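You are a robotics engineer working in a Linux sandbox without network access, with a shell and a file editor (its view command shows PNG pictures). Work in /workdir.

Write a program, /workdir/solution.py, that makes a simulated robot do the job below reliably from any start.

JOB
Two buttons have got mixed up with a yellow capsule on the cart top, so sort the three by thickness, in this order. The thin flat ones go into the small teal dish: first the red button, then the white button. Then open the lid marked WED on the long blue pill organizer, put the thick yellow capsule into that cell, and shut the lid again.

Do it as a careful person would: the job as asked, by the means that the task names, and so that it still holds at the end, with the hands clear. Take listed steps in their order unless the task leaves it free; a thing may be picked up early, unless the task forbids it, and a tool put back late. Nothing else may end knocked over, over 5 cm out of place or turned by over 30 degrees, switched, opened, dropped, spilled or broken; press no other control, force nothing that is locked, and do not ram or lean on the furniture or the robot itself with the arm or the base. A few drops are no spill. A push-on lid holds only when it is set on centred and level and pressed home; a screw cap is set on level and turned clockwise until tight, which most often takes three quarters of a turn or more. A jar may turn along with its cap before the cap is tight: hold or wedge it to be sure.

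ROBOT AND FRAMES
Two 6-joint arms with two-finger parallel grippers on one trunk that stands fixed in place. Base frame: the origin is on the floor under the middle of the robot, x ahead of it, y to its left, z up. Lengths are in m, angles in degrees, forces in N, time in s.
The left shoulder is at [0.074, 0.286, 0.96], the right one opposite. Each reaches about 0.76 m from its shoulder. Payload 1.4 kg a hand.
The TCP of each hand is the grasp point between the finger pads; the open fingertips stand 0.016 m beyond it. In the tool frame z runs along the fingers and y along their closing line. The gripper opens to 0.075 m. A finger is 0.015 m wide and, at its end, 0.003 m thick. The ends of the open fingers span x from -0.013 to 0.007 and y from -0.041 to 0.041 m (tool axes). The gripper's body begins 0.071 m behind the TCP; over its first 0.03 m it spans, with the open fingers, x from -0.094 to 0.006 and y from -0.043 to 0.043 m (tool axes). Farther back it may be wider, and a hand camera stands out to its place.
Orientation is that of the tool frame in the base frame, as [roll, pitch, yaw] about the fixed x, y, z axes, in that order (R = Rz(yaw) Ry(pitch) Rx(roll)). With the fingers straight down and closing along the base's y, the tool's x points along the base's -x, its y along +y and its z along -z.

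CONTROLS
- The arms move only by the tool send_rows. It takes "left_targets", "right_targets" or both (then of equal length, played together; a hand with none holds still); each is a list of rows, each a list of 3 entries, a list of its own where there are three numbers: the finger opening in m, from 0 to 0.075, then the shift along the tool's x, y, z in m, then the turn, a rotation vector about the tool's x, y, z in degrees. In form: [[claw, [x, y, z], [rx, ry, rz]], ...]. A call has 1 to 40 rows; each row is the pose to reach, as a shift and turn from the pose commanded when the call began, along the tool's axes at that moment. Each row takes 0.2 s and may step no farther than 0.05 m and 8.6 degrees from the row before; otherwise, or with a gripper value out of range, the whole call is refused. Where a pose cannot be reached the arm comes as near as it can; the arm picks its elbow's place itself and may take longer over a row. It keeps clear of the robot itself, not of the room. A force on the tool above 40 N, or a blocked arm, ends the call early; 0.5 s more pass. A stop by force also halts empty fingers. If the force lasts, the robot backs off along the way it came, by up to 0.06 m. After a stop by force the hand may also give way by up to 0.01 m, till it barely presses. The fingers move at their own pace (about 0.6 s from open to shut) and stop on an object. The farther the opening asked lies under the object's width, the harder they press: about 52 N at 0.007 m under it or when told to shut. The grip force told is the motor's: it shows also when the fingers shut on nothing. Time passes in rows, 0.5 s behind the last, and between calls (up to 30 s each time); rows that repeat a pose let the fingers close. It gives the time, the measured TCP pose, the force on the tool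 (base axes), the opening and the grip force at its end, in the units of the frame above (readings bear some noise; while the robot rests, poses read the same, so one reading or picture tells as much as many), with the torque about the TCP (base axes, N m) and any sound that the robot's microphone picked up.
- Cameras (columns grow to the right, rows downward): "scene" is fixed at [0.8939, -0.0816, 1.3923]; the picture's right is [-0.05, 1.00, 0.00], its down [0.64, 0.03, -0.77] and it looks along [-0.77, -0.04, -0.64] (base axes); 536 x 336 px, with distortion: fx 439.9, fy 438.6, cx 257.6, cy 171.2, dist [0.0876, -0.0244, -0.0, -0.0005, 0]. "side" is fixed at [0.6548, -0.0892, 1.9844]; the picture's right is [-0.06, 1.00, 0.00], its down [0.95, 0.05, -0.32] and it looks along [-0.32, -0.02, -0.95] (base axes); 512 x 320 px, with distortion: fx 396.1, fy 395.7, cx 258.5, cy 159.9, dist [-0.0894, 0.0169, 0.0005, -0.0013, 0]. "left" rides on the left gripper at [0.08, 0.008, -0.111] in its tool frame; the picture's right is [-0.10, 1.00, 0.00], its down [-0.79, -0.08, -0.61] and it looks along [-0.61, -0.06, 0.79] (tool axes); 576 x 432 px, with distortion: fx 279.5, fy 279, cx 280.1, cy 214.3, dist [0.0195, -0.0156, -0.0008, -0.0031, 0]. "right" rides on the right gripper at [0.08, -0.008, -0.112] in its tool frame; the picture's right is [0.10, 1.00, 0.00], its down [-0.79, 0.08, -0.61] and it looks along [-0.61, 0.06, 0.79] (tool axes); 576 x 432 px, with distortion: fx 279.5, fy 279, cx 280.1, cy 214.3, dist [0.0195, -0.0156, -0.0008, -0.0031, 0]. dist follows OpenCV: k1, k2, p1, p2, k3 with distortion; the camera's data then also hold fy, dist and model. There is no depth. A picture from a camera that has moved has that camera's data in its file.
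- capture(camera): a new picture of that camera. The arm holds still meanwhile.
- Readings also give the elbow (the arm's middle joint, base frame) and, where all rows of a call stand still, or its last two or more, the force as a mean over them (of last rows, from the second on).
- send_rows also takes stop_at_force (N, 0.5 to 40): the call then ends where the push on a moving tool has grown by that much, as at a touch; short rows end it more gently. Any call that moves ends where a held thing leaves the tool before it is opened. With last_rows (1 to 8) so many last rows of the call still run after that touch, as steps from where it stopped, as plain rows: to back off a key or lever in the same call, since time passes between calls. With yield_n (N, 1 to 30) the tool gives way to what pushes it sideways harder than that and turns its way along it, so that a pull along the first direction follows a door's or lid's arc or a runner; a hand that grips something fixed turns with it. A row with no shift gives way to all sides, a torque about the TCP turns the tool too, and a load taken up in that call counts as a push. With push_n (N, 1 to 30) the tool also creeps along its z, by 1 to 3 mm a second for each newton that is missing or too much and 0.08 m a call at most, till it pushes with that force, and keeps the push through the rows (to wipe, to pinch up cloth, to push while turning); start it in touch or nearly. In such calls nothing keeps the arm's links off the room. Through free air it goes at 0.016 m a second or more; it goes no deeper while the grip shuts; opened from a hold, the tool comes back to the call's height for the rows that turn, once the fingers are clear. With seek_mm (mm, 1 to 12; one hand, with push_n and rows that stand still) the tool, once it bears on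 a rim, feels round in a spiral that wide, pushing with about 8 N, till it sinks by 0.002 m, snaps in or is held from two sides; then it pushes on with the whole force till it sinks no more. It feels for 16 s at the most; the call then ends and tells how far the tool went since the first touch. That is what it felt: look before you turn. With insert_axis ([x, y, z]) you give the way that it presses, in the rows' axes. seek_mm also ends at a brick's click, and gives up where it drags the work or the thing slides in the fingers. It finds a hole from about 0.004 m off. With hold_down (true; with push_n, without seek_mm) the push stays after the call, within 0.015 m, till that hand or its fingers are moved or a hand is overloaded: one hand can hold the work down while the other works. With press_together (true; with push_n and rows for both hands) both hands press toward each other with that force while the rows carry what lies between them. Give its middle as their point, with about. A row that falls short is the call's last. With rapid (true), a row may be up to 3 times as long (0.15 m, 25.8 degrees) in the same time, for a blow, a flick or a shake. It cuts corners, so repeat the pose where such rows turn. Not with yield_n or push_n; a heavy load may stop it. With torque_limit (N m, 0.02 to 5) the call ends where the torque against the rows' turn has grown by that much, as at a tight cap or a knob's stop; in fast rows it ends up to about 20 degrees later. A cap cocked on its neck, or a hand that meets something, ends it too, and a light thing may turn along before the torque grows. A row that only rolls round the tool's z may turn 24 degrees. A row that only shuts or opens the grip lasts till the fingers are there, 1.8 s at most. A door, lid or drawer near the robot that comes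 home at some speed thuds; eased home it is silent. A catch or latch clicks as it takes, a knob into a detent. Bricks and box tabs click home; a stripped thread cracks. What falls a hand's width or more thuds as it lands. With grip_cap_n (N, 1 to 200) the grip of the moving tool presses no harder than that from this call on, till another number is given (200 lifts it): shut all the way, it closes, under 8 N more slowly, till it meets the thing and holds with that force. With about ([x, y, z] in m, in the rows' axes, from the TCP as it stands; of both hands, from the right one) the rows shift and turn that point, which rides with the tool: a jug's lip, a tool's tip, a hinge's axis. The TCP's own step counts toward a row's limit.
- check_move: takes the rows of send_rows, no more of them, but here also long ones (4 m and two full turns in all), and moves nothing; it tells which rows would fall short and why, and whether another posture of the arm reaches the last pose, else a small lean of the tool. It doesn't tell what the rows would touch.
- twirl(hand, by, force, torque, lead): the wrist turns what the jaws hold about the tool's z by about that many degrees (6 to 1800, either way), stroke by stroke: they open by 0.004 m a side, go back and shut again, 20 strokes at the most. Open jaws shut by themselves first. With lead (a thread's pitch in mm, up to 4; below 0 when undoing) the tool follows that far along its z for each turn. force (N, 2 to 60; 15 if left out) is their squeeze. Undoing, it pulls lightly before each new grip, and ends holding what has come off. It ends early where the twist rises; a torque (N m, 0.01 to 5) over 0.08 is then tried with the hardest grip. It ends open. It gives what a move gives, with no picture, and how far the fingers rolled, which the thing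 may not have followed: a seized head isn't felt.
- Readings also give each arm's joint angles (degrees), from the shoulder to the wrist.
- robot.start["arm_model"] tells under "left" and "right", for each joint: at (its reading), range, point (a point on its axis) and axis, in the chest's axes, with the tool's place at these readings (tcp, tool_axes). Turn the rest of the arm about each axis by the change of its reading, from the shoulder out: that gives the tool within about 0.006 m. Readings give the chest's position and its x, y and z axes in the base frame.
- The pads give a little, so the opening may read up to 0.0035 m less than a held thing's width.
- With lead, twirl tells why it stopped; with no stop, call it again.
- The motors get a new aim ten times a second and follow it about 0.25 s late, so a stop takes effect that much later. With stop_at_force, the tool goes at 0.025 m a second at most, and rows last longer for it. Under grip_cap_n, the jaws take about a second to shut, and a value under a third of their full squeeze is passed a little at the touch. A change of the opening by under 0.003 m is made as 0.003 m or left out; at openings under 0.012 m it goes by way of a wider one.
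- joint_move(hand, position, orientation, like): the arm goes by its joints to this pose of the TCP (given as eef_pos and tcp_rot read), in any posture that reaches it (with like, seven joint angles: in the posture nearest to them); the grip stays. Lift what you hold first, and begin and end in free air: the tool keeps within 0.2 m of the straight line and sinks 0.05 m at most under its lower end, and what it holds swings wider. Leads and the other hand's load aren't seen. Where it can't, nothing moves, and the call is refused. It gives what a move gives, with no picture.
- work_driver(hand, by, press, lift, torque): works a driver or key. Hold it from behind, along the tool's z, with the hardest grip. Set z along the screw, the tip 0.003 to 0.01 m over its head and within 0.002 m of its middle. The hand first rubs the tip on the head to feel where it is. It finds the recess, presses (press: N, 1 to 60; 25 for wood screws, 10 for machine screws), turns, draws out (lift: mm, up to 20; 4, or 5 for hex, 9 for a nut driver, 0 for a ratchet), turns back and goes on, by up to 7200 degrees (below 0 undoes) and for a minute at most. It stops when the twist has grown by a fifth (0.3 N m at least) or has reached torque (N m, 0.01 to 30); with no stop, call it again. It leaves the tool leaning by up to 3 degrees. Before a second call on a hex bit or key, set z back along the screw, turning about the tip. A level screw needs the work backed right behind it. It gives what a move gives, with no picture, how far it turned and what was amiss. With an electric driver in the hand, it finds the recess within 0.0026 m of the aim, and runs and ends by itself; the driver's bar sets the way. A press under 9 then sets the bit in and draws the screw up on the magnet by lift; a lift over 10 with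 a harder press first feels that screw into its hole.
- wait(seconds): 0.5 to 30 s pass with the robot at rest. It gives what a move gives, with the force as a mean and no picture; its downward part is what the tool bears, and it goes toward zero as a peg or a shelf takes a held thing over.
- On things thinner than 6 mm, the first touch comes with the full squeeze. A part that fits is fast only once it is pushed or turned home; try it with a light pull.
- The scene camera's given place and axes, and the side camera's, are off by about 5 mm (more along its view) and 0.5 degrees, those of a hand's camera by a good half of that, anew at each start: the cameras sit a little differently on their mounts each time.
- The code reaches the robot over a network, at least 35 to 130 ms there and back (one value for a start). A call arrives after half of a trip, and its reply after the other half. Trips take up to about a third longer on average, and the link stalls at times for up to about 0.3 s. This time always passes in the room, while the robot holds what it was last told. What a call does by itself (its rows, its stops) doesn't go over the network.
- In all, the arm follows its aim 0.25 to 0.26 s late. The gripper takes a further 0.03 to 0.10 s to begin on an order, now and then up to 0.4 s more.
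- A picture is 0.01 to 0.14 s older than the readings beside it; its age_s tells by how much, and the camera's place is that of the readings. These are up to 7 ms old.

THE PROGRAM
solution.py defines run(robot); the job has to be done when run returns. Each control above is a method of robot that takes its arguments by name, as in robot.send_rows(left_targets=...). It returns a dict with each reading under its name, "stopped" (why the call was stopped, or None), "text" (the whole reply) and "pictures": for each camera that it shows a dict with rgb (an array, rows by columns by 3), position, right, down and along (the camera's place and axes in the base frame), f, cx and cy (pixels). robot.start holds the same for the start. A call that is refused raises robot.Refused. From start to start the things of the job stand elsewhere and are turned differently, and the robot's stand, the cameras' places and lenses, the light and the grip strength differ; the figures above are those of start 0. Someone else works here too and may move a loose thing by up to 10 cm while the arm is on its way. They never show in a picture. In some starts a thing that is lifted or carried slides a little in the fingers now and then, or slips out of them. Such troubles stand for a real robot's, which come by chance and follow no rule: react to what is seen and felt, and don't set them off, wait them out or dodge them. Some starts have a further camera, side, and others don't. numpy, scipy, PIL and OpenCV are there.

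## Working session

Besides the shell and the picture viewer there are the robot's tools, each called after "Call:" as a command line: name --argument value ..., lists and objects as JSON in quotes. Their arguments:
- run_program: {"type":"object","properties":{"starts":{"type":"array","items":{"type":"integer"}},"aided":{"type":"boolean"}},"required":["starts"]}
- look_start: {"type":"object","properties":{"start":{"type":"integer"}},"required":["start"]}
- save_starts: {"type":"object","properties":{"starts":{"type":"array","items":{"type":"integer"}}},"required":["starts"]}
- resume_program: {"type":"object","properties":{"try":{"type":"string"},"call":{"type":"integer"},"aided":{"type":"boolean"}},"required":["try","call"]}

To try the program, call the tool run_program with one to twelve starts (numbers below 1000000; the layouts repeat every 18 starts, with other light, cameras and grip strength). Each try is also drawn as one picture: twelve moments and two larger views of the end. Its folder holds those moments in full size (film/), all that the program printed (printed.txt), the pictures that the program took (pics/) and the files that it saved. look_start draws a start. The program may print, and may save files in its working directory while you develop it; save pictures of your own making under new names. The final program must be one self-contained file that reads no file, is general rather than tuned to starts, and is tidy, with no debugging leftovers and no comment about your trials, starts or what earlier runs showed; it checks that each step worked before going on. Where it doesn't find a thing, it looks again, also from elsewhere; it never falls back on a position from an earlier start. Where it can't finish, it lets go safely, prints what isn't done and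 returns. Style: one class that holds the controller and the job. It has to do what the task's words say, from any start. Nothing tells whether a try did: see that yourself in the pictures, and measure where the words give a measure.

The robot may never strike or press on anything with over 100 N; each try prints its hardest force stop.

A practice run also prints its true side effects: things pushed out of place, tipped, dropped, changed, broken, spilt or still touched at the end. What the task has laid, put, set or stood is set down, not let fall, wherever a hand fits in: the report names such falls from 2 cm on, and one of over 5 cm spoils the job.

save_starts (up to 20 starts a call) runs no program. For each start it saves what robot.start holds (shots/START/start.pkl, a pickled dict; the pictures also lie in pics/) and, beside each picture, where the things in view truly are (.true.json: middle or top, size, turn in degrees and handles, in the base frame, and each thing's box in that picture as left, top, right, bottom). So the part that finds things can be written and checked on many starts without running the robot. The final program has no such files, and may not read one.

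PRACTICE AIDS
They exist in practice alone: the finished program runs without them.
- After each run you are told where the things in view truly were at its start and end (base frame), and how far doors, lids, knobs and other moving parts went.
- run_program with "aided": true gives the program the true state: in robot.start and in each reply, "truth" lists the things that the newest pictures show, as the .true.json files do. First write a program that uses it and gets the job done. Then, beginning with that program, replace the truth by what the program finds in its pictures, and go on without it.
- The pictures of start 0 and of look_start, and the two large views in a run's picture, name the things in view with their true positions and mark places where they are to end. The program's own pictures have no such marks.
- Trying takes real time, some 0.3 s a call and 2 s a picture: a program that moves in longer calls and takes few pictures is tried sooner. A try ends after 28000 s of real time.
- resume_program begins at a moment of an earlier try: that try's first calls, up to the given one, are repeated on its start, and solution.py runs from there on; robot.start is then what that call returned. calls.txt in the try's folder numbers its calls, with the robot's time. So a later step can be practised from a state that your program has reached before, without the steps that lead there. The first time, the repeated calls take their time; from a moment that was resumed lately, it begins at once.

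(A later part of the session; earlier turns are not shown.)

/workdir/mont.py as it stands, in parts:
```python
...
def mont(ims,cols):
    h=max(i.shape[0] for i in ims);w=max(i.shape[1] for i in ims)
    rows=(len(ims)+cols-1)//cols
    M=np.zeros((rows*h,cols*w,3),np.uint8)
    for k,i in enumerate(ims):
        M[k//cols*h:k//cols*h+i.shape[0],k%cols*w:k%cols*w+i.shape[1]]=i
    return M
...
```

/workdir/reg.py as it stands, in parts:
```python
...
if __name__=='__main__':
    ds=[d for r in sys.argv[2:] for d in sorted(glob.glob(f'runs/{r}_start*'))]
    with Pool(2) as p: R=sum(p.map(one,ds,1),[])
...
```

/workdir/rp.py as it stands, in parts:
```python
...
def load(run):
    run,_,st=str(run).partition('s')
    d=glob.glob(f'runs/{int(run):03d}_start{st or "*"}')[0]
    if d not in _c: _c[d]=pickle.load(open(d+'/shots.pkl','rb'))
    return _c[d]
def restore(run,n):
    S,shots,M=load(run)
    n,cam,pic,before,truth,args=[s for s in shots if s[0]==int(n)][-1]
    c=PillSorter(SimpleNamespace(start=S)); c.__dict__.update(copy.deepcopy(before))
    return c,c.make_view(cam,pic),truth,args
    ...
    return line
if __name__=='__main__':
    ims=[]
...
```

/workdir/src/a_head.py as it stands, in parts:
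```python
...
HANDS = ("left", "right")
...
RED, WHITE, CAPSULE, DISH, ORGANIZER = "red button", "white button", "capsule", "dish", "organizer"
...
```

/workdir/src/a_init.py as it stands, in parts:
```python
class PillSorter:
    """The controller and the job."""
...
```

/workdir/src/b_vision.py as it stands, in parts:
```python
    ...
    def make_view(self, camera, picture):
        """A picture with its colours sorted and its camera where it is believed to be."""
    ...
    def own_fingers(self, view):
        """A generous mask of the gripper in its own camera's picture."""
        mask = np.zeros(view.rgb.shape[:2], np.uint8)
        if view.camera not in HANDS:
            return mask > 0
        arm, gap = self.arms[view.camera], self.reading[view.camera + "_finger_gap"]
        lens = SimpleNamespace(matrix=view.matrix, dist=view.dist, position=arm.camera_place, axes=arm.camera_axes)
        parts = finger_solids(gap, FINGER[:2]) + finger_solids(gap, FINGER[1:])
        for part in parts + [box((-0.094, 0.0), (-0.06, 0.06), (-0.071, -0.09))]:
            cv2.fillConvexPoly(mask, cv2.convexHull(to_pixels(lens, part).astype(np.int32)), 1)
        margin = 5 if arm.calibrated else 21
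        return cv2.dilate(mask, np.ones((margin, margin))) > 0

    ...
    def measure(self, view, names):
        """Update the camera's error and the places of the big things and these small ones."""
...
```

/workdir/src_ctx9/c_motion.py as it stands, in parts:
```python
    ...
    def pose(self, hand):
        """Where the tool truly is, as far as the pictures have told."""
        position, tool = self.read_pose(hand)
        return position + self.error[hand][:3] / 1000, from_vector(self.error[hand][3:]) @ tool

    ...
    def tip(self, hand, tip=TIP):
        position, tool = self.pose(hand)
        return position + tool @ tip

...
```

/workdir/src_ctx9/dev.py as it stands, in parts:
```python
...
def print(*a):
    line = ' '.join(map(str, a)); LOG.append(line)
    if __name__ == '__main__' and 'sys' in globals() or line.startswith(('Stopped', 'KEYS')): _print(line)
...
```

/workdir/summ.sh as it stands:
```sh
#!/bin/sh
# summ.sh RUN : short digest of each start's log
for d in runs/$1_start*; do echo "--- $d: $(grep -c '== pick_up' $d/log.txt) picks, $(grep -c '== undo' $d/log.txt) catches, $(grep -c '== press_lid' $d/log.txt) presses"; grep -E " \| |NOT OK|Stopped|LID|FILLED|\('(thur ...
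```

View /workdir/view/a.png

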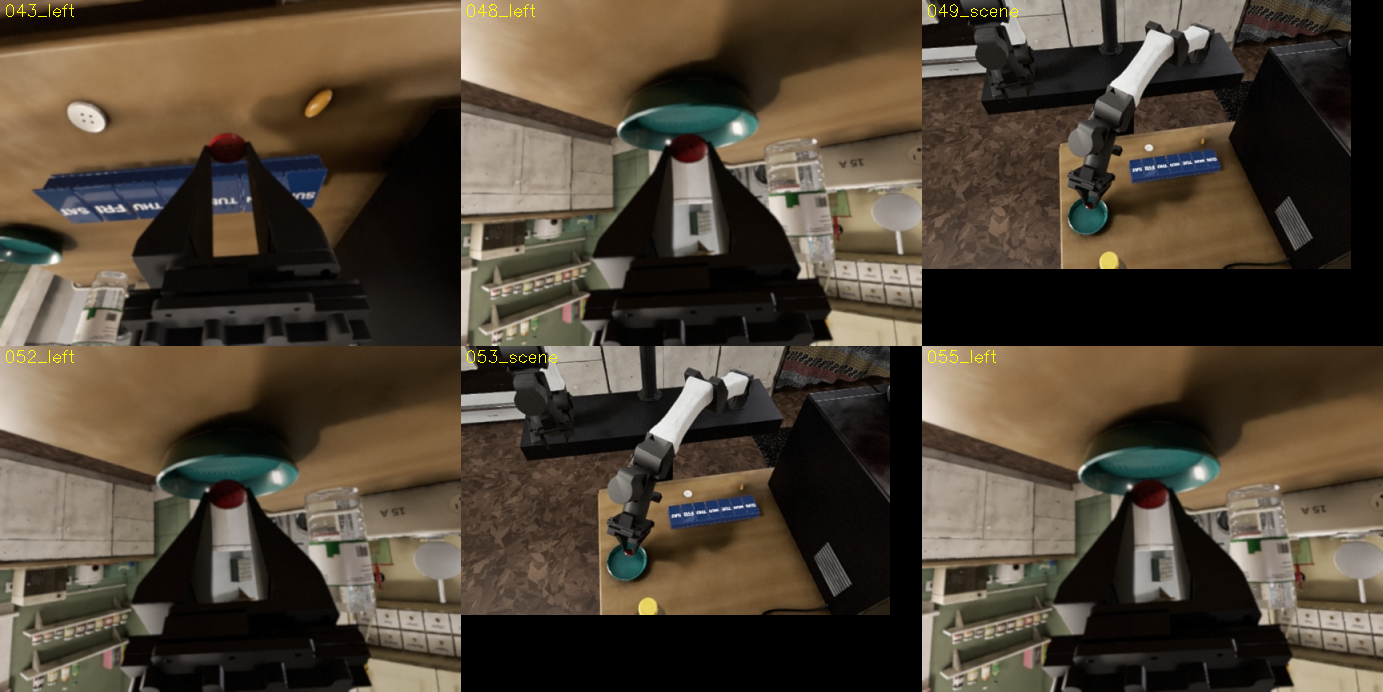

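Call:
run_program --starts '[44,45,53,43]' --aided true

```text
start 44: the program ran to its end; ended at 382 s after 162 calls; force stops 0; side effects: none; picture: runs/047_start44/film.png
truly, at the start (base frame, m): coat button middle [0.393, 0.104, 0.802], turned -163.0 degrees; pill dish middle [0.575, -0.138, 0.81], turned -54.0 degrees; coat button middle [0.385, 0.058, 0.802], turned -109.0 degrees; morning pill organizer wednesday lid middle [0.465, 0.113, 0.826], turned to -0.0 degrees (shut 0.0, open 110.0); fish oil capsule middle [0.389, 0.224, 0.805], turned -31.0 degrees; morning pill organizer wednesday cell top [0.47, 0.113, 0.804], turned -90.0 degrees; microwave power dial middle [0.383, 0.37, 1.04], turned to 180.0 degrees (shut 0.0, open 180.0); microwave timer middle [0.383, 0.37, 0.93], turned to 0.0 degrees (shut 0.0, open 200.0); morning pill organizer saturday lid middle [0.465, 0.006, 0.826], turned to -0.0 degrees (shut 0.0, open 110.0); morning pill organizer sunday lid middle [0.465, 0.22, 0.826], turned to -0.0 degrees (shut 0.0, open 110.0); morning pill organizer monday lid middle [0.465, 0.184, 0.826], turned to -0.0 degrees (shut 0.0, open 110.0); morning pill organizer tuesday lid middle [0.465, 0.149, 0.826], turned to -0.0 degrees (shut 0.0, open 110.0); morning pill organizer friday lid middle [0.465, 0.041, 0.826], turned to -0.0 degrees (shut 0.0, open 110.0); morning pill organizer thursday lid middle [0.465, 0.077, 0.826], turned to -0.0 degrees (shut 0.0, open 110.0); morning pill organizer middle [0.47, 0.113, 0.812], turned -90.0 degrees; cart leaf bracket middle [0.339, 0.384, 0.733], turned to 0.0 degrees (shut 0.0, open 90.0)
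truly, at the end (base frame, m): coat button middle [0.592, -0.126, 0.807], turned -162.0 degrees; pill dish middle [0.575, -0.136, 0.81], turned -55.0 degrees; coat button middle [0.56, -0.139, 0.807], turned -110.0 degrees; morning pill organizer wednesday lid middle [0.47, 0.114, 0.826], turned to -0.0 degrees (shut 0.0, open 110.0); morning pill organizer wednesday cell top [0.475, 0.114, 0.804], turned -91.0 degrees; microwave power dial middle [0.383, 0.37, 1.04], turned to 180.0 degrees (shut 0.0, open 180.0); morning pill organizer sunday lid middle [0.472, 0.221, 0.826], turned to -0.0 degrees (shut 0.0, open 110.0); morning pill organizer monday lid middle [0.471, 0.186, 0.826], turned to -0.0 degrees (shut 0.0, open 110.0); cart leaf bracket middle [0.339, 0.384, 0.733], turned to 0.0 degrees (shut 0.0, open 90.0); morning pill organizer tuesday lid middle [0.471, 0.15, 0.826], turned to -0.0 degrees (shut 0.0, open 110.0); morning pill organizer middle [0.475, 0.114, 0.812], turned -91.0 degrees; morning pill organizer thursday lid middle [0.47, 0.079, 0.826], turned to -0.0 degrees (shut 0.0, open 110.0); morning pill organizer friday lid middle [0.469, 0.043, 0.826], turned to -0.0 degrees (shut 0.0, open 110.0); morning pill organizer saturday lid middle [0.468, 0.007, 0.826], turned to -0.0 degrees (shut 0.0, open 110.0); microwave door middle [0.403, 0.626, 0.972], turned to 0.0 degrees (shut 0.0, open 100.0); utensil carousel turntable middle [0.5, 0.518, 1.148], turned to 0.0 degrees (shut 0.0, open 360.0)
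truly, parts that move: morning pill organizer wednesday lid turns from 0 (shut) to 110 (open) degrees: -0 at the start, -0 to 107.3 on the way, -0 at the end; microwave power dial turns from 0 (shut) to 180 (open) degrees: 180 at the start, 180 to 180 on the way, 180 at the end; microwave timer turns from 0 (shut) to 200 (open) degrees: 0 at the start, 0 to 0 on the way, 0 at the end; morning pill organizer saturday lid turns from 0 (shut) to 110 (open) degrees: -0 at the start, -0 to -0 on the way, -0 at the end; morning pill organizer sunday lid turns from 0 (shut) to 110 (open) degrees: -0 at the start, -0 to -0 on the way, -0 at the end; morning pill organizer monday lid turns from 0 (shut) to 110 (open) degrees: -0 at the start, -0 to -0 on the way, -0 at the end; morning pill organizer tuesday lid turns from 0 (shut) to 110 (open) degrees: -0 at the start, -0 to -0 on the way, -0 at the end; morning pill organizer friday lid turns from 0 (shut) to 110 (open) degrees: -0 at the start, -0 to -0 on the way, -0 at the end
KEYS calls 162 cpu 38

start 45: the program ran to its end; ended at 387 s after 173 calls; force stops 0; side effects: none; picture: runs/047_start45/film.png
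truly, at the start (base frame, m): coat button middle [0.369, 0.093, 0.802], turned -37.0 degrees; pill dish middle [0.458, -0.117, 0.81], turned 81.0 degrees; coat button middle [0.364, -0.086, 0.802], turned -10.0 degrees; morning pill organizer wednesday lid middle [0.421, 0.12, 0.826], turned to -0.0 degrees (shut 0.0, open 110.0); fish oil capsule middle [0.359, 0.178, 0.805], turned -10.0 degrees; morning pill organizer wednesday cell top [0.426, 0.12, 0.804], turned -90.0 degrees; morning pill organizer tuesday lid middle [0.421, 0.156, 0.826], turned to -0.0 degrees (shut 0.0, open 110.0); morning pill organizer monday lid middle [0.421, 0.191, 0.826], turned to -0.0 degrees (shut 0.0, open 110.0); morning pill organizer sunday lid middle [0.421, 0.227, 0.826], turned to -0.0 degrees (shut 0.0, open 110.0); morning pill organizer thursday lid middle [0.421, 0.084, 0.826], turned to -0.0 degrees (shut 0.0, open 110.0); morning pill organizer middle [0.426, 0.12, 0.812], turned -90.0 degrees; morning pill organizer friday lid middle [0.421, 0.048, 0.826], turned to -0.0 degrees (shut 0.0, open 110.0); morning pill organizer saturday lid middle [0.421, 0.013, 0.826], turned to -0.0 degrees (shut 0.0, open 110.0); microwave power dial middle [0.383, 0.42, 1.04], turned to 180.0 degrees (shut 0.0, open 180.0); microwave timer middle [0.383, 0.42, 0.93], turned to 0.0 degrees (shut 0.0, open 200.0); cart leaf bracket middle [0.339, 0.434, 0.733], turned to 0.0 degrees (shut 0.0, open 90.0)
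truly, at the end (base frame, m): coat button middle [0.477, -0.117, 0.807], turned -38.0 degrees; pill dish middle [0.458, -0.117, 0.81], turned 80.0 degrees; coat button middle [0.444, -0.118, 0.807], turned -9.0 degrees; morning pill organizer wednesday lid middle [0.424, 0.121, 0.826], turned to -0.0 degrees (shut 0.0, open 110.0); morning pill organizer wednesday cell top [0.429, 0.121, 0.804], turned -91.0 degrees; microwave power dial middle [0.383, 0.42, 1.04], turned to 180.0 degrees (shut 0.0, open 180.0); morning pill organizer sunday lid middle [0.426, 0.228, 0.826], turned to -0.0 degrees (shut 0.0, open 110.0); morning pill organizer monday lid middle [0.426, 0.192, 0.826], turned to -0.0 degrees (shut 0.0, open 110.0); morning pill organizer tuesday lid middle [0.425, 0.156, 0.826], turned to -0.0 degrees (shut 0.0, open 110.0); morning pill organizer middle [0.429, 0.121, 0.812], turned -91.0 degrees; morning pill organizer thursday lid middle [0.424, 0.085, 0.826], turned to -0.0 degrees (shut 0.0, open 110.0); cart leaf bracket middle [0.339, 0.434, 0.733], turned to 0.0 degrees (shut 0.0, open 90.0); morning pill organizer friday lid middle [0.423, 0.049, 0.826], turned to -0.0 degrees (shut 0.0, open 110.0); morning pill organizer saturday lid middle [0.423, 0.014, 0.826], turned to -0.0 degrees (shut 0.0, open 110.0); utensil carousel turntable middle [0.5, 0.568, 1.148], turned to 0.0 degrees (shut 0.0, open 360.0); microwave door middle [0.403, 0.676, 0.972], turned to 0.0 degrees (shut 0.0, open 100.0)
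truly, parts that move: morning pill organizer wednesday lid turns from 0 (shut) to 110 (open) degrees: -0 at the start, -0 to 105.8 on the way, -0 at the end; morning pill organizer tuesday lid turns from 0 (shut) to 110 (open) degrees: -0 at the start, -0 to -0 on the way, -0 at the end; morning pill organizer monday lid turns from 0 (shut) to 110 (open) degrees: -0 at the start, -0 to -0 on the way, -0 at the end; morning pill organizer sunday lid turns from 0 (shut) to 110 (open) degrees: -0 at the start, -0 to -0 on the way, -0 at the end; morning pill organizer thursday lid turns from 0 (shut) to 110 (open) degrees: -0 at the start, -0 to -0 on the way, -0 at the end; morning pill organizer friday lid turns from 0 (shut) to 110 (open) degrees: -0 at the start, -0 to -0 on the way, -0 at the end; morning pill organizer saturday lid turns from 0 (shut) to 110 (open) degrees: -0 at the start, -0 to -0 on the way, -0 at the end; microwave power dial turns from 0 (shut) to 180 (open) degrees: 180 at the start, 180 to 180 on the way, 180 at the end
KEYS calls 173 cpu 39

start 53: the program ran to its end; ended at 533 s after 227 calls; force stops 0; side effects: none; picture: runs/047_start53/film.png
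truly, at the start (base frame, m): coat button middle [0.39, 0.004, 0.802], turned 67.0 degrees; pill dish middle [0.568, -0.217, 0.81], turned 80.0 degrees; coat button middle [0.372, -0.065, 0.802], turned 68.0 degrees; morning pill organizer wednesday lid middle [0.444, 0.02, 0.826], turned to -0.0 degrees (shut 0.0, open 110.0); fish oil capsule middle [0.394, 0.097, 0.805], turned 33.0 degrees; morning pill organizer wednesday cell top [0.449, 0.02, 0.804], turned -90.0 degrees; microwave power dial middle [0.383, 0.32, 1.04], turned to 180.0 degrees (shut 0.0, open 180.0); microwave timer middle [0.383, 0.32, 0.93], turned to 0.0 degrees (shut 0.0, open 200.0); morning pill organizer sunday lid middle [0.444, 0.127, 0.826], turned to -0.0 degrees (shut 0.0, open 110.0); morning pill organizer monday lid middle [0.444, 0.091, 0.826], turned to -0.0 degrees (shut 0.0, open 110.0); morning pill organizer tuesday lid middle [0.444, 0.056, 0.826], turned to -0.0 degrees (shut 0.0, open 110.0); morning pill organizer saturday lid middle [0.444, -0.087, 0.826], turned to -0.0 degrees (shut 0.0, open 110.0); morning pill organizer friday lid middle [0.444, -0.052, 0.826], turned to -0.0 degrees (shut 0.0, open 110.0); morning pill organizer middle [0.449, 0.02, 0.812], turned -90.0 degrees; morning pill organizer thursday lid middle [0.444, -0.016, 0.826], turned to -0.0 degrees (shut 0.0, open 110.0); cart leaf bracket middle [0.339, 0.334, 0.733], turned to 0.0 degrees (shut 0.0, open 90.0)
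truly, at the end (base frame, m): coat button middle [0.591, -0.218, 0.807], turned 66.0 degrees; pill dish middle [0.57, -0.217, 0.81], turned 80.0 degrees; coat button middle [0.554, -0.226, 0.807], turned 23.0 degrees; morning pill organizer wednesday lid middle [0.45, 0.023, 0.826], turned to -0.0 degrees (shut 0.0, open 110.0); morning pill organizer wednesday cell top [0.455, 0.023, 0.804], turned -91.0 degrees; microwave power dial middle [0.383, 0.32, 1.04], turned to 180.0 degrees (shut 0.0, open 180.0); cart leaf bracket middle [0.339, 0.334, 0.733], turned to 0.0 degrees (shut 0.0, open 90.0); morning pill organizer sunday lid middle [0.451, 0.13, 0.826], turned to -0.0 degrees (shut 0.0, open 110.0); morning pill organizer monday lid middle [0.451, 0.094, 0.826], turned to -0.0 degrees (shut 0.0, open 110.0); morning pill organizer saturday lid middle [0.448, -0.084, 0.826], turned to -0.0 degrees (shut 0.0, open 110.0); morning pill organizer tuesday lid middle [0.45, 0.058, 0.826], turned to -0.0 degrees (shut 0.0, open 110.0); microwave door middle [0.403, 0.576, 0.972], turned to 0.0 degrees (shut 0.0, open 100.0); morning pill organizer friday lid middle [0.449, -0.049, 0.826], turned to -0.0 degrees (shut 0.0, open 110.0); morning pill organizer middle [0.455, 0.023, 0.812], turned -91.0 degrees; utensil carousel turntable middle [0.5, 0.468, 1.148], turned to 0.0 degrees (shut 0.0, open 360.0); morning pill organizer thursday lid middle [0.449, -0.013, 0.826], turned to -0.0 degrees (shut 0.0, open 110.0)
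truly, parts that move: morning pill organizer wednesday lid turns from 0 (shut) to 110 (open) degrees: -0 at the start, -0 to 104.3 on the way, -0 at the end; microwave power dial turns from 0 (shut) to 180 (open) degrees: 180 at the start, 180 to 180 on the way, 180 at the end; microwave timer turns from 0 (shut) to 200 (open) degrees: 0 at the start, 0 to 0 on the way, 0 at the end; morning pill organizer sunday lid turns from 0 (shut) to 110 (open) degrees: -0 at the start, -0 to -0 on the way, -0 at the end; morning pill organizer monday lid turns from 0 (shut) to 110 (open) degrees: -0 at the start, -0 to -0 on the way, -0 at the end; morning pill organizer tuesday lid turns from 0 (shut) to 110 (open) degrees: -0 at the start, -0 to -0 on the way, -0 at the end; morning pill organizer saturday lid turns from 0 (shut) to 110 (open) degrees: -0 at the start, -0 to -0 on the way, -0 at the end; morning pill organizer friday lid turns from 0 (shut) to 110 (open) degrees: -0 at the start, -0 to -0 on the way, -0 at the end
KEYS calls 227 cpu 62

start 43: the program ran to its end; ended at 399 s after 171 calls; force stops 1, the hardest at 40 N; side effects: none; picture: runs/047_start43/film.png
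truly, at the start (base frame, m): coat button middle [0.376, 0.009, 0.802], turned 1.0 degrees; pill dish middle [0.506, -0.164, 0.81], turned 165.0 degrees; coat button middle [0.393, -0.073, 0.802], turned -55.0 degrees; morning pill organizer wednesday lid middle [0.493, 0.07, 0.826], turned to -0.0 degrees (shut 0.0, open 110.0); fish oil capsule middle [0.386, 0.18, 0.805], turned 166.0 degrees; morning pill organizer wednesday cell top [0.498, 0.07, 0.804], turned -90.0 degrees; microwave power dial middle [0.383, 0.37, 1.04], turned to 180.0 degrees (shut 0.0, open 180.0); microwave timer middle [0.383, 0.37, 0.93], turned to 0.0 degrees (shut 0.0, open 200.0); morning pill organizer sunday lid middle [0.493, 0.177, 0.826], turned to -0.0 degrees (shut 0.0, open 110.0); morning pill organizer monday lid middle [0.493, 0.141, 0.826], turned to -0.0 degrees (shut 0.0, open 110.0); morning pill organizer tuesday lid middle [0.493, 0.106, 0.826], turned to -0.0 degrees (shut 0.0, open 110.0); morning pill organizer thursday lid middle [0.493, 0.034, 0.826], turned to -0.0 degrees (shut 0.0, open 110.0); morning pill organizer middle [0.498, 0.07, 0.812], turned -90.0 degrees; morning pill organizer saturday lid middle [0.493, -0.037, 0.826], turned to -0.0 degrees (shut 0.0, open 110.0); morning pill organizer friday lid middle [0.493, -0.002, 0.826], turned to -0.0 degrees (shut 0.0, open 110.0); cart leaf bracket middle [0.339, 0.384, 0.733], turned to 0.0 degrees (shut 0.0, open 90.0)
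truly, at the end (base frame, m): coat button middle [0.497, -0.163, 0.807], turned 1.0 degrees; pill dish middle [0.512, -0.161, 0.81], turned 165.0 degrees; coat button middle [0.528, -0.16, 0.807], turned -39.0 degrees; morning pill organizer wednesday lid middle [0.503, 0.069, 0.826], turned to -0.0 degrees (shut 0.0, open 110.0); fish oil capsule middle [0.51, 0.065, 0.809], turned 128.0 degrees; morning pill organizer wednesday cell top [0.508, 0.069, 0.804], turned -93.0 degrees; cart leaf bracket middle [0.339, 0.384, 0.733], turned to 0.0 degrees (shut 0.0, open 90.0); morning pill organizer sunday lid middle [0.509, 0.176, 0.826], turned to -0.0 degrees (shut 0.0, open 110.0); morning pill organizer monday lid middle [0.507, 0.141, 0.826], turned to -0.0 degrees (shut 0.0, open 110.0); morning pill organizer tuesday lid middle [0.505, 0.105, 0.826], turned to -0.0 degrees (shut 0.0, open 110.0); morning pill organizer middle [0.508, 0.069, 0.812], turned -93.0 degrees; morning pill organizer saturday lid middle [0.497, -0.037, 0.826], turned to -0.0 degrees (shut 0.0, open 110.0); morning pill organizer thursday lid middle [0.501, 0.034, 0.826], turned to -0.0 degrees (shut 0.0, open 110.0); morning pill organizer friday lid middle [0.499, -0.002, 0.826], turned to -0.0 degrees (shut 0.0, open 110.0); microwave middle [0.591, 0.57, 0.967], turned -90.0 degrees; cart drop leaf middle [0.315, 0.35, 0.539], turned to -0.0 degrees (shut 0.0, open 90.0)
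truly, parts that move: morning pill organizer wednesday lid turns from 0 (shut) to 110 (open) degrees: -0 at the start, -0 to 107.2 on the way, -0 at the end; microwave power dial turns from 0 (shut) to 180 (open) degrees: 180 at the start, 180 to 180 on the way, 180 at the end; microwave timer turns from 0 (shut) to 200 (open) degrees: 0 at the start, 0 to 0 on the way, 0 at the end; morning pill organizer sunday lid turns from 0 (shut) to 110 (open) degrees: -0 at the start, -0 to -0 on the way, -0 at the end; morning pill organizer monday lid turns from 0 (shut) to 110 (open) degrees: -0 at the start, -0 to -0 on the way, -0 at the end; morning pill organizer tuesday lid turns from 0 (shut) to 110 (open) degrees: -0 at the start, -0 to -0 on the way, -0 at the end; morning pill organizer thursday lid turns from 0 (shut) to 110 (open) degrees: -0 at the start, -0 to 0.3 on the way, -0 at the end; morning pill organizer saturday lid turns from 0 (shut) to 110 (open) degrees: -0 at the start, -0 to -0 on the way, -0 at the end
KEYS calls 171 cpu 38
```

```bash
cd /workdir; for d in runs/04[47]_start*; do echo -n "${d:5} "; grep -E "plan (left|right) \{'gap': 0.034, 'heading'" $d/log.txt | sed -E "s/.*plan (.).*'merit': ([-0-9.]*)\} lean ([0-9]*) head ([-0-9]*)/\1:m\2,l\3,h\4/" | uniq | tr '\n' ' '; echo; done; ./summ.sh 047 14; grep -B7 -A4 "40" runs/047_start43/log.txt | grep -B7 -A4 " | .*force" | cut -c1-200
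```

```text
044_start20 l:m-5.677,l44,h-45 r:m7.876,l12,h0 r:m5.721,l36,h0 r:m5.883,l36,h0 
044_start21 l:m-10.032,l44,h-45 r:m8.054,l3,h0 r:m6.557,l44,h0 r:m5.883,l36,h0 l:m11.55,l36,h-2 r:m11.55,l36,h-2 l:m11.55,l36,h-2 
044_start22 l:m6.557,l44,h0 r:m7.876,l12,h0 l:m1.127,l44,h0 r:m5.169,l36,h15 r:m5.113,l28,h0 
044_start23 l:m5.957,l44,h-30 r:m8.054,l3,h0 l:m-3.756,l44,h-30 r:m5.883,l36,h0 l:m-0.891,l44,h-30 r:m5.957,l44,h15 r:m3.228,l36,h15 
044_start24 l:m10.157,l44,h0 r:m10.157,l44,h0 l:m4.276,l12,h0 r:m4.276,l12,h0 r:m4.153,l12,h0 
044_start25 l:m-5.377,l44,h-30 r:m7.876,l12,h0 l:m-19.931,l44,h-60 r:m4.574,l36,h15 r:m4.231,l36,h15 
044_start26 l:m-14.766,l44,h-30 r:m7.757,l44,h30 l:m-13.888,l44,h-30 r:m4.56,l20,h0 
044_start29 l:m10.157,l44,h0 r:m10.157,l44,h0 l:m1.642,l28,h-15 r:m6.854,l3,h15 
044_start31 l:m6.257,l44,h-15 r:m8.054,l3,h0 r:m7.876,l12,h0 l:m-0.436,l44,h-15 r:m1.813,l28,h0 l:m-1.594,l44,h0 r:m1.449,l28,h15 l:m0.728,l44,h0 r:m1.831,l36,h0 l:m-1.436,l44,h-15 r:m3.172,l28,h0 l:m-2.124,l44,h-15 r:m2.975,l28,h0 r:m3.901,l36,h0 
044_start32 l:m-5.677,l44,h-45 r:m8.054,l3,h0 r:m6.557,l44,h0 r:m5.883,l36,h0 r:m5.691,l36,h0 l:m10.35,l20,h0 r:m10.35,l20,h0 l:m10.35,l20,h0 
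044_start34 r:m8.957,l44,h0 r:m7.876,l12,h0 r:m7.876,l12,h-15 
044_start35 r:m10.157,l44,h0 r:m7.876,l12,h0 
047_start43 l:m-3.376,l44,h-45 r:m7.876,l12,h0 l:m-14.58,l44,h-45 r:m4.843,l28,h0 r:m5.17,l36,h15 
047_start44 l:m-9.371,l44,h-30 r:m8.957,l44,h45 l:m-8.857,l44,h-30 r:m4.56,l20,h0 
047_start45 l:m10.157,l44,h0 r:m10.157,l44,h0 l:m0.742,l28,h-15 r:m8.054,l3,h0 
047_start53 r:m10.157,l44,h0 r:m7.757,l44,h0 r:m7.876,l12,h0 r:m5.776,l12,h30 
--- runs/047_start43: 3 picks, 1 catches, 1 presses
   LID 0 org [([0.498, 0.07, 0.812], -90.0, 0)] lid [-0.0] 
   #97 |  stopped in row 4 (left hand): the held thing left the tool; 
   LID 110 org [([0.508, 0.069, 0.812], -93.0, 0)] lid [107.2] 
   FILLED True [([0.51, 0.065, 0.809], 128.0)]
   LID 110 org [([0.508, 0.069, 0.812], -93.0, 0)] lid [107.2] 
   LID 0 org [([0.508, 0.069, 0.812], -93.0, 0)] lid [14.0] 
   #165 |  stopped in row 5 (left hand): the force on the tool passed its limit at 40 N (the readings click
--- runs/047_start44: 3 picks, 1 catches, 1 presses
   LID 0 org [([0.47, 0.113, 0.812], -90.0, 0)] lid [-0.0] 
   #98 |  stopped in row 2 (left hand): the held thing left the tool; 
   LID 108 org [([0.475, 0.114, 0.812], -91.0, 0)] lid [107.3] 
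   FILLED True [([0.477, 0.116, 0.809], -2.0)]
   LID 108 org [([0.475, 0.114, 0.812], -91.0, 0)] lid [107.3] 
   LID 0 org [([0.475, 0.114, 0.812], -91.0, 0)] lid [19.5] 
   #159 | ['heard: click']  click
--- runs/047_start45: 3 picks, 1 catches, 1 presses
   LID 0 org [([0.426, 0.12, 0.812], -90.0, 0)] lid [-0.0] 
   #101 |  stopped in row 2 (left hand): the held thing left the tool; 
   LID 108 org [([0.429, 0.121, 0.812], -91.0, 0)] lid [105.8] 
   FILLED True [([0.43, 0.118, 0.809], -2.0)]
   LID 106 org [([0.429, 0.121, 0.812], -91.0, 0)] lid [105.8] 
   LID 0 org [([0.429, 0.121, 0.812], -91.0, 0)] lid [10.5] 
   #170 | ['heard: click']  click
--- runs/047_start53: 7 picks, 1 catches, 1 presses
   LID 0 org [([0.449, 0.02, 0.812], -90.0, 0)] lid [-0.0] 
   #163 |  stopped in row 1 (left hand): the held thing left the tool; 
   LID 106 org [([0.455, 0.023, 0.812], -91.0, 0)] lid [104.3] 
   FILLED True [([0.451, 0.028, 0.809], 23.0)]
   LID 106 org [([0.455, 0.023, 0.812], -91.0, 0)] lid [104.3] 
   LID 0 org [([0.455, 0.023, 0.812], -91.0, 0)] lid [16.7] 
   #223 | ['heard: click']  click
#158 t=370.8 left tip to [492.8  71.3  49.6] miss [ 0.4 -0.2  2.5] 0.5deg F [3.7, -2.6, 0.8] 
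#159 t=372.4 left tip to [492.8  71.3  49.6] miss [-0.8  0.2 -3.9] 0.2deg F [-3.2, 1.0, 1.2] 
#160 t=374.0 left tip to [492.8  71.3  49.6] miss [ 0.1 -0.  -0.9] 0.4deg F [-6.1, 3.3, -1.4] 
#161 t=376.4 left tip to [492.8  71.3  29.6] miss [ 2.2 -1.3  5. ] 0.4deg F [0.5, 0.0, 2.2] 
#162 bear left [ 0.6 -0.  -5. ] F [-2.1, 0.2, 4.7] tip [-10.5   0.3  32.7] org [([0.508, 0.069, 0.812], -93.0, 0)] lid [3.5] 
#163 bear left [ 1.1 -0.  -9. ] F [-0.7, 0.5, 9.7] tip [-10.5   1.   31. ] org [([0.508, 0.069, 0.812], -93.0, 0)] lid [3.1] 
#164 bear left [  1.6  -0.1 -13. ] F [-4.2, 1.9, 12.3] tip [-10.6   1.2  29.9] org [([0.508, 0.069, 0.812], -93.0, 0)] lid [2.7] 
   #165 |  stopped in row 5 (left hand): the force on the tool passed its limit at 40 N (the readings click
#167 relax left F [0.6, -0.3, -1.0] org [([0.508, 0.069, 0.812], -93.0, 0)] lid [-0.0] 
#167 bear left [  2.   -0.1 -17. ] F [0.6, -0.3, -1.0] tip [-9.8 -1.8 33.7] org [([0.508, 0.069, 0.812], -93.0, 0)] lid [-0.0] 
#168 bear left [ 0.4 -0.  -3. ] F [-5.1, 2.7, 1.6] tip [-10.3  -0.4  30.5] org [([0.508, 0.069, 0.812], -93.0, 0)] lid [-0.0] 
#169 t=389.3 left tip to [495.5  70.4  80.5] miss [-0.7  0.2 -2.7] 0.1deg F [-0.5, -0.2, -2.1] 
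```

```bash
cd /workdir && awk '/== open_lid/{exit} 1' runs/047_start53/log.txt | grep -E "==|look|AT|grip \(0.0," | cut -c1-150 | sed -n 6,75p
```

```text
   #1 AT fish oil capsule [0.394, 0.097, 0.805] 33.0
   #1 AT morning pill organizer [0.449, 0.02, 0.812] -90.0
#3 look right err [ 2.6  1.2  3.5 -1.3  0.5  1.8] A org[3.6 4.2] dis[ 1.3 -0.5] red[ 1.1 -0.5] whi[ 0.9 -1. ] cap[-0.8 -1. ] UNCAL
#6 look right err [ 1.6  0.6 -0.9 -1.7  1.   2.1] A org[4.  4.2] red[ 0.6 -0.2] cap[-0.6 -0.9]
== sort_button red button #6
== pick_up red button #6
#8 look right err [ 3.9 -0.5  0.5 -1.6  0.7  1.8] A org[3.  4.5] dis[ 2.  -1.1] red[ 1.1 -0.3] whi[ 1.1 -1. ] cap[-0.4 -1. ]
#11 look right err [ 3.  -1.8 -2.5 -2.3  0.6  1.7] A org[3.6 4.9] red[ 0.6 -0.2] whi[ 0.9 -1.1] cap[-1.3 -0.9]
#13 look right err [ 2.8 -1.7 -2.3 -2.2  0.6  1.8] A org[3.6 4.8] red[ 0.9 -0.1]
#18 right grip (0.0, 25.0) -> 0.0238 23.5 tip [-57.5 -15.6   5.7] 
#20 look right err [ 2.1 -1.4 -3.5 -2.3  0.6  2. ] A org[4.3 4.5]
== put_in_dish red button #20
   #21 AT coat button [0.388, -0.128, 0.84] 67.0
   #22 AT coat button [0.584, -0.213, 0.84] 67.0
#23 look right err [ 2.1 -1.4 -3.5 -2.3  0.6  2. ] 
#24 look scene err [-0.2  0.1 -0.  -0.  -0.  -0. ] A org[4.4 4.1] dis[ 0.7 -0.4]
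#26 look right err [ 2.1 -1.4 -3.5 -2.3  0.6  2. ] 
#27 look scene err [-0.4  0.2  0.1 -0.  -0.1 -0. ] A org[4.5 4.1] dis[ 0.6 -0.4]
#29 look right err [ 2.1 -1.4 -3.5 -2.3  0.6  2. ] 
#30 look scene err [-0.6  0.2  0.2 -0.  -0.1 -0.1] A org[4.6 4.1] dis[ 0.5 -0.4]
#32 look right err [ 2.1 -1.4 -3.5 -2.3  0.6  2. ] 
#33 look scene err [-0.7  0.3  0.4 -0.  -0.1 -0.1] A org[4.7 4.2] dis[ 0.4 -0.6]
#35 look right err [ 2.1 -1.4 -3.5 -2.3  0.6  2. ] 
#36 look scene err [-0.8  0.3  0.6 -0.  -0.1 -0.1] A org[4.7 4.2] dis[ 0.4 -0.5]
== set_aside red button #36
   #37 AT coat button [0.383, 0.086, 0.838] 66.0
   #42 AT coat button [0.388, 0.098, 0.807] 67.0
   #42 AT fish oil capsule [0.401, 0.104, 0.805] 33.0
#49 look right err [ 1.3  0.1 -3.2 -2.3  0.4  2.2] A org[2.6 3.5] red[ 2.6 -0.3] whi[ 1.1 -0.8] cap[-1.9 -2.3]
== pick_up red button #49
#51 look right err [ 0.5  0.3 -3.7 -2.4  0.4  2.1] A org[2.4 3.2] red[2.3 0. ] whi[ 1.6 -2. ] cap[-0.3 -0.5]
#54 look right err [ 1.  -1.8 -4.2 -2.4  0.6  2.1] A org[1.9 5.9]
== pick_up red button #54
#56 look right err [ 0.7 -0.3 -2.5 -2.2  0.5  2.3] A org[2.2 3.3] red[ 2.5 -0.4] whi[ 1.3 -1.5] cap[ 0.2 -0.3]
#59 look right err [ 1.2 -2.2 -4.  -2.4  0.7  2.3] A org[1.8 5.5]
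== pick_up red button #59
#61 look right err [ 0.5 -0.1 -3.3 -2.3  0.3  2.2] A org[2.  3.5] red[ 2.3 -0.3] whi[ 1.9 -2.7] cap[ 0.6 -0. ]
#64 look right err [ 0.7 -1.1 -3.6 -2.   0.1  2.2] A org[1.8 3.8] red[2.6 0. ]
#66 look right err [ 1.7 -2.2 -4.5 -1.9 -0.3  2.3]  org[1.5 3.8] red[ 2.1 -0. ]
#70 right grip (0.0, 25.0) -> 0.0241 25.4 tip [-57.   78.7   1.8] 
#72 look right err [ 1.5 -2.7 -3.7 -1.9  0.4  2.2] A org[1.7 4.3]
== put_in_dish red button #72
   #74 AT coat button [0.576, -0.211, 0.839] 73.0
#75 look right err [ 1.5 -2.7 -3.7 -1.9  0.4  2.2] 
#76 look scene err [-1.7  0.3  0.5  0.  -0.1  0. ] A org[3.3 4.2] dis[ 0.9 -0.4]
#78 look right err [ 0.6 -0.3 -1.7 -1.2  1.5  2.2]  dis[ 1.8 -4.5]
   #79 AT coat button [0.578, -0.218, 0.816] 74.0
   #82 AT coat button [0.585, -0.219, 0.815] 74.0
   #85 AT coat button [0.591, -0.218, 0.807] 66.0
#88 look right err [ 0.5  0.3  0.9 -0.7  0.6  2.2]  dis[-0.2 -3.8] red[ 0.7 -4. ]
== sort_button white button #88
== pick_up white button #88
#90 look right err [ 1.9 -1.3  0.9 -1.2  0.7  1.7] A org[2.5 2.8] dis[ 0.7 -1.3] red[ 1.3 -1.7] whi[ 0.8 -0.3] cap[ 0.4 -1. ]
#93 look right err [ 1.5 -0.8 -0.4 -1.2  0.1  1.9] A org[2.5 2.2] whi[0.7 0.7] cap[ 0.8 -0.7]
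   #94 AT coat button [0.413, -0.132, 0.802] 69.0
#95 look right err [ 1.5 -0.5 -0.8 -1.3 -0.1  1.8] A org[2.  2.2] whi[0.7 1.2]
== pick_up white button #95
#97 look right err [ 0.7 -0.1 -0.6 -0.7  0.3  1.9] A org[2.5 3.2] dis[ 0.3 -0.9] whi[ 1.  -1.2] cap[ 0.9 -2.4]
#100 look right err [ 1.3 -1.6  1.9 -0.8  0.1  2.1] A org[1.  3.6] whi[ 0.4 -1. ] cap[ 7.3 -2.1]
#103 look right err [ 1.8 -3.7  3.2 -1.5 -0.3  1.8] A org[0.5 4.6] whi[ 0.8 -0.8]
#111 right grip (0.0, 25.0) -> 0.0238 24.6 tip [ -35.  -151.8    6.2] 
#113 look right err [ 1.6 -3.   3.2 -1.5  0.6  1.9] A org[0.7 3.9]
== put_in_dish white button #113
   #114 AT coat button [0.554, -0.221, 0.838] 24.0
#115 look right err [ 2.  -1.2  3.5 -0.3  1.6  2.4] A org[1.2 3.8] dis[ 1.5 -3.2] red[ 2. -3.]
   #118 AT coat button [0.55, -0.227, 0.812] 23.0
#126 look right err [ 3.1 -0.   5.8 -0.4  2.6  2.3] A org[1.1 3.7] dis[ 2.  -2.3] red[ 2.4 -2.8] whi[ 3.  -3.4]
```

```bash
cd /workdir && cat > hov.py <<'E'
# hov.py runs... : the looks over the dish while a button is held
import sys,os,glob
from rp import *
from builtins import print
def hovers(runs):
    for d in [d for r in runs for d in sorted(glob.glob(f'runs/{r}_start*'))]:
        try: S,shots,M=pickle.load(open(d+'/shots.pkl','rb'))
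        except Exception: continue
        for n,cam,pic,before,truth,args in shots:
            if cam in HANDS and args and len(args[0])==1 and args[0][0]!=CAPSULE and 0.02<before['reading'][cam+'_finger_gap']<0.027 and DISH in before['things']:
                c=PillSorter(SimpleNamespace(start=S)); c.__dict__.update(copy.deepcopy(before))
                if np.hypot(*(c.tip(cam)-c.things[DISH])[:2])<0.03: yield d[6:].replace('_start','s'),n,c,c.make_view(cam,pic),truth,args
if __name__=='__main__':
    out={}
    for d,n,c,v,truth,args in hovers(sys.argv[1:]):
        lean=np.degrees(np.arccos(-c.pose(v.camera)[1][2,2])); before=c.things[DISH][:2]-c.tip(v.camera)[:2]
        c.measure(v,*args)
        T=[t for t in truth if t['name'].endswith('dish')]; H=[t for t in truth if t['name'].endswith('button') and t['centre'][2]>0.825]
        e=None
        if T and H:
            e=((c.things[DISH][:2]-c.tip(v.camera)[:2])-(np.subtract(T[0]['centre'],H[0]['centre'])[:2]))*1000; e=int(np.hypot(*e))
        out.setdefault(int(round(lean/8-.5)*8+4),[]).append((f'{d}:{n}',DISH in v.found,e))
    for k in sorted(out): print(k,len(out[k]),'missed',[x[0] for x in out[k] if not x[1]],'err found',[x[2] for x in out[k] if x[1]],'err missed',[x[2] for x in out[k] if not x[1]])
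E
python3 hov.py 033 035 036 044 047
cat > /tmp/dm.py <<'E'
import sys,os
os.chdir('/workdir'); sys.path.insert(0,'.')
from rp import *
ims=[]
for a in sys.argv[1:]:
    r,n=a.split(':'); c,v,truth,args=restore(r,n)
    im=(255*(v.rgb/255)**.7).astype(np.uint8)[:,:,::-1].copy()
    m=im.copy(); m[v.masks['wood']]=(0,90,160); m[v.masks[DISH]]=(255,255,0)
    im=np.hstack([im[40:260,130:430],m[40:260,130:430]]); cv2.putText(im,a,(4,20),0,.6,(0,255,255),2); ims.append(im)
cv2.imwrite('view/a.png',mont(ims,2))
E
python3 /tmp/dm.py 47s53:23 47s53:78 35s27:25 44s34:26
```

```text
4 11 missed [] err found [1, 2, 1, 2, 1, 0, 3, 3, 1, 2, 0] err missed []
12 14 missed [] err found [0, 0, 0, 4, 2, 1, 1, 3, 1, 0, 1, 1, 0, 3] err missed []
20 4 missed [] err found [1, 0, 1, 1] err missed []
28 1 missed [] err found [0] err missed []
36 12 missed ['44s32:54'] err found [0, 0, 2, 1, 0, 2, 0, 1, 0, 0, 2] err missed [2]
44 28 missed ['35s14:52', '35s28:32', '44s23:56', '44s29:21', '44s29:24', '47s53:23', '47s53:26', '47s53:29', '47s53:32', '47s53:35', '47s53:75'] err found [3, 1, 7, 0, 1, 0, 1, 2, 1, 3, 2, 1, 0, 1, 0, 1, 3] err missed [1, 5, 2, 4, 2, 4, 3, 2, 2, 2, 6]
```

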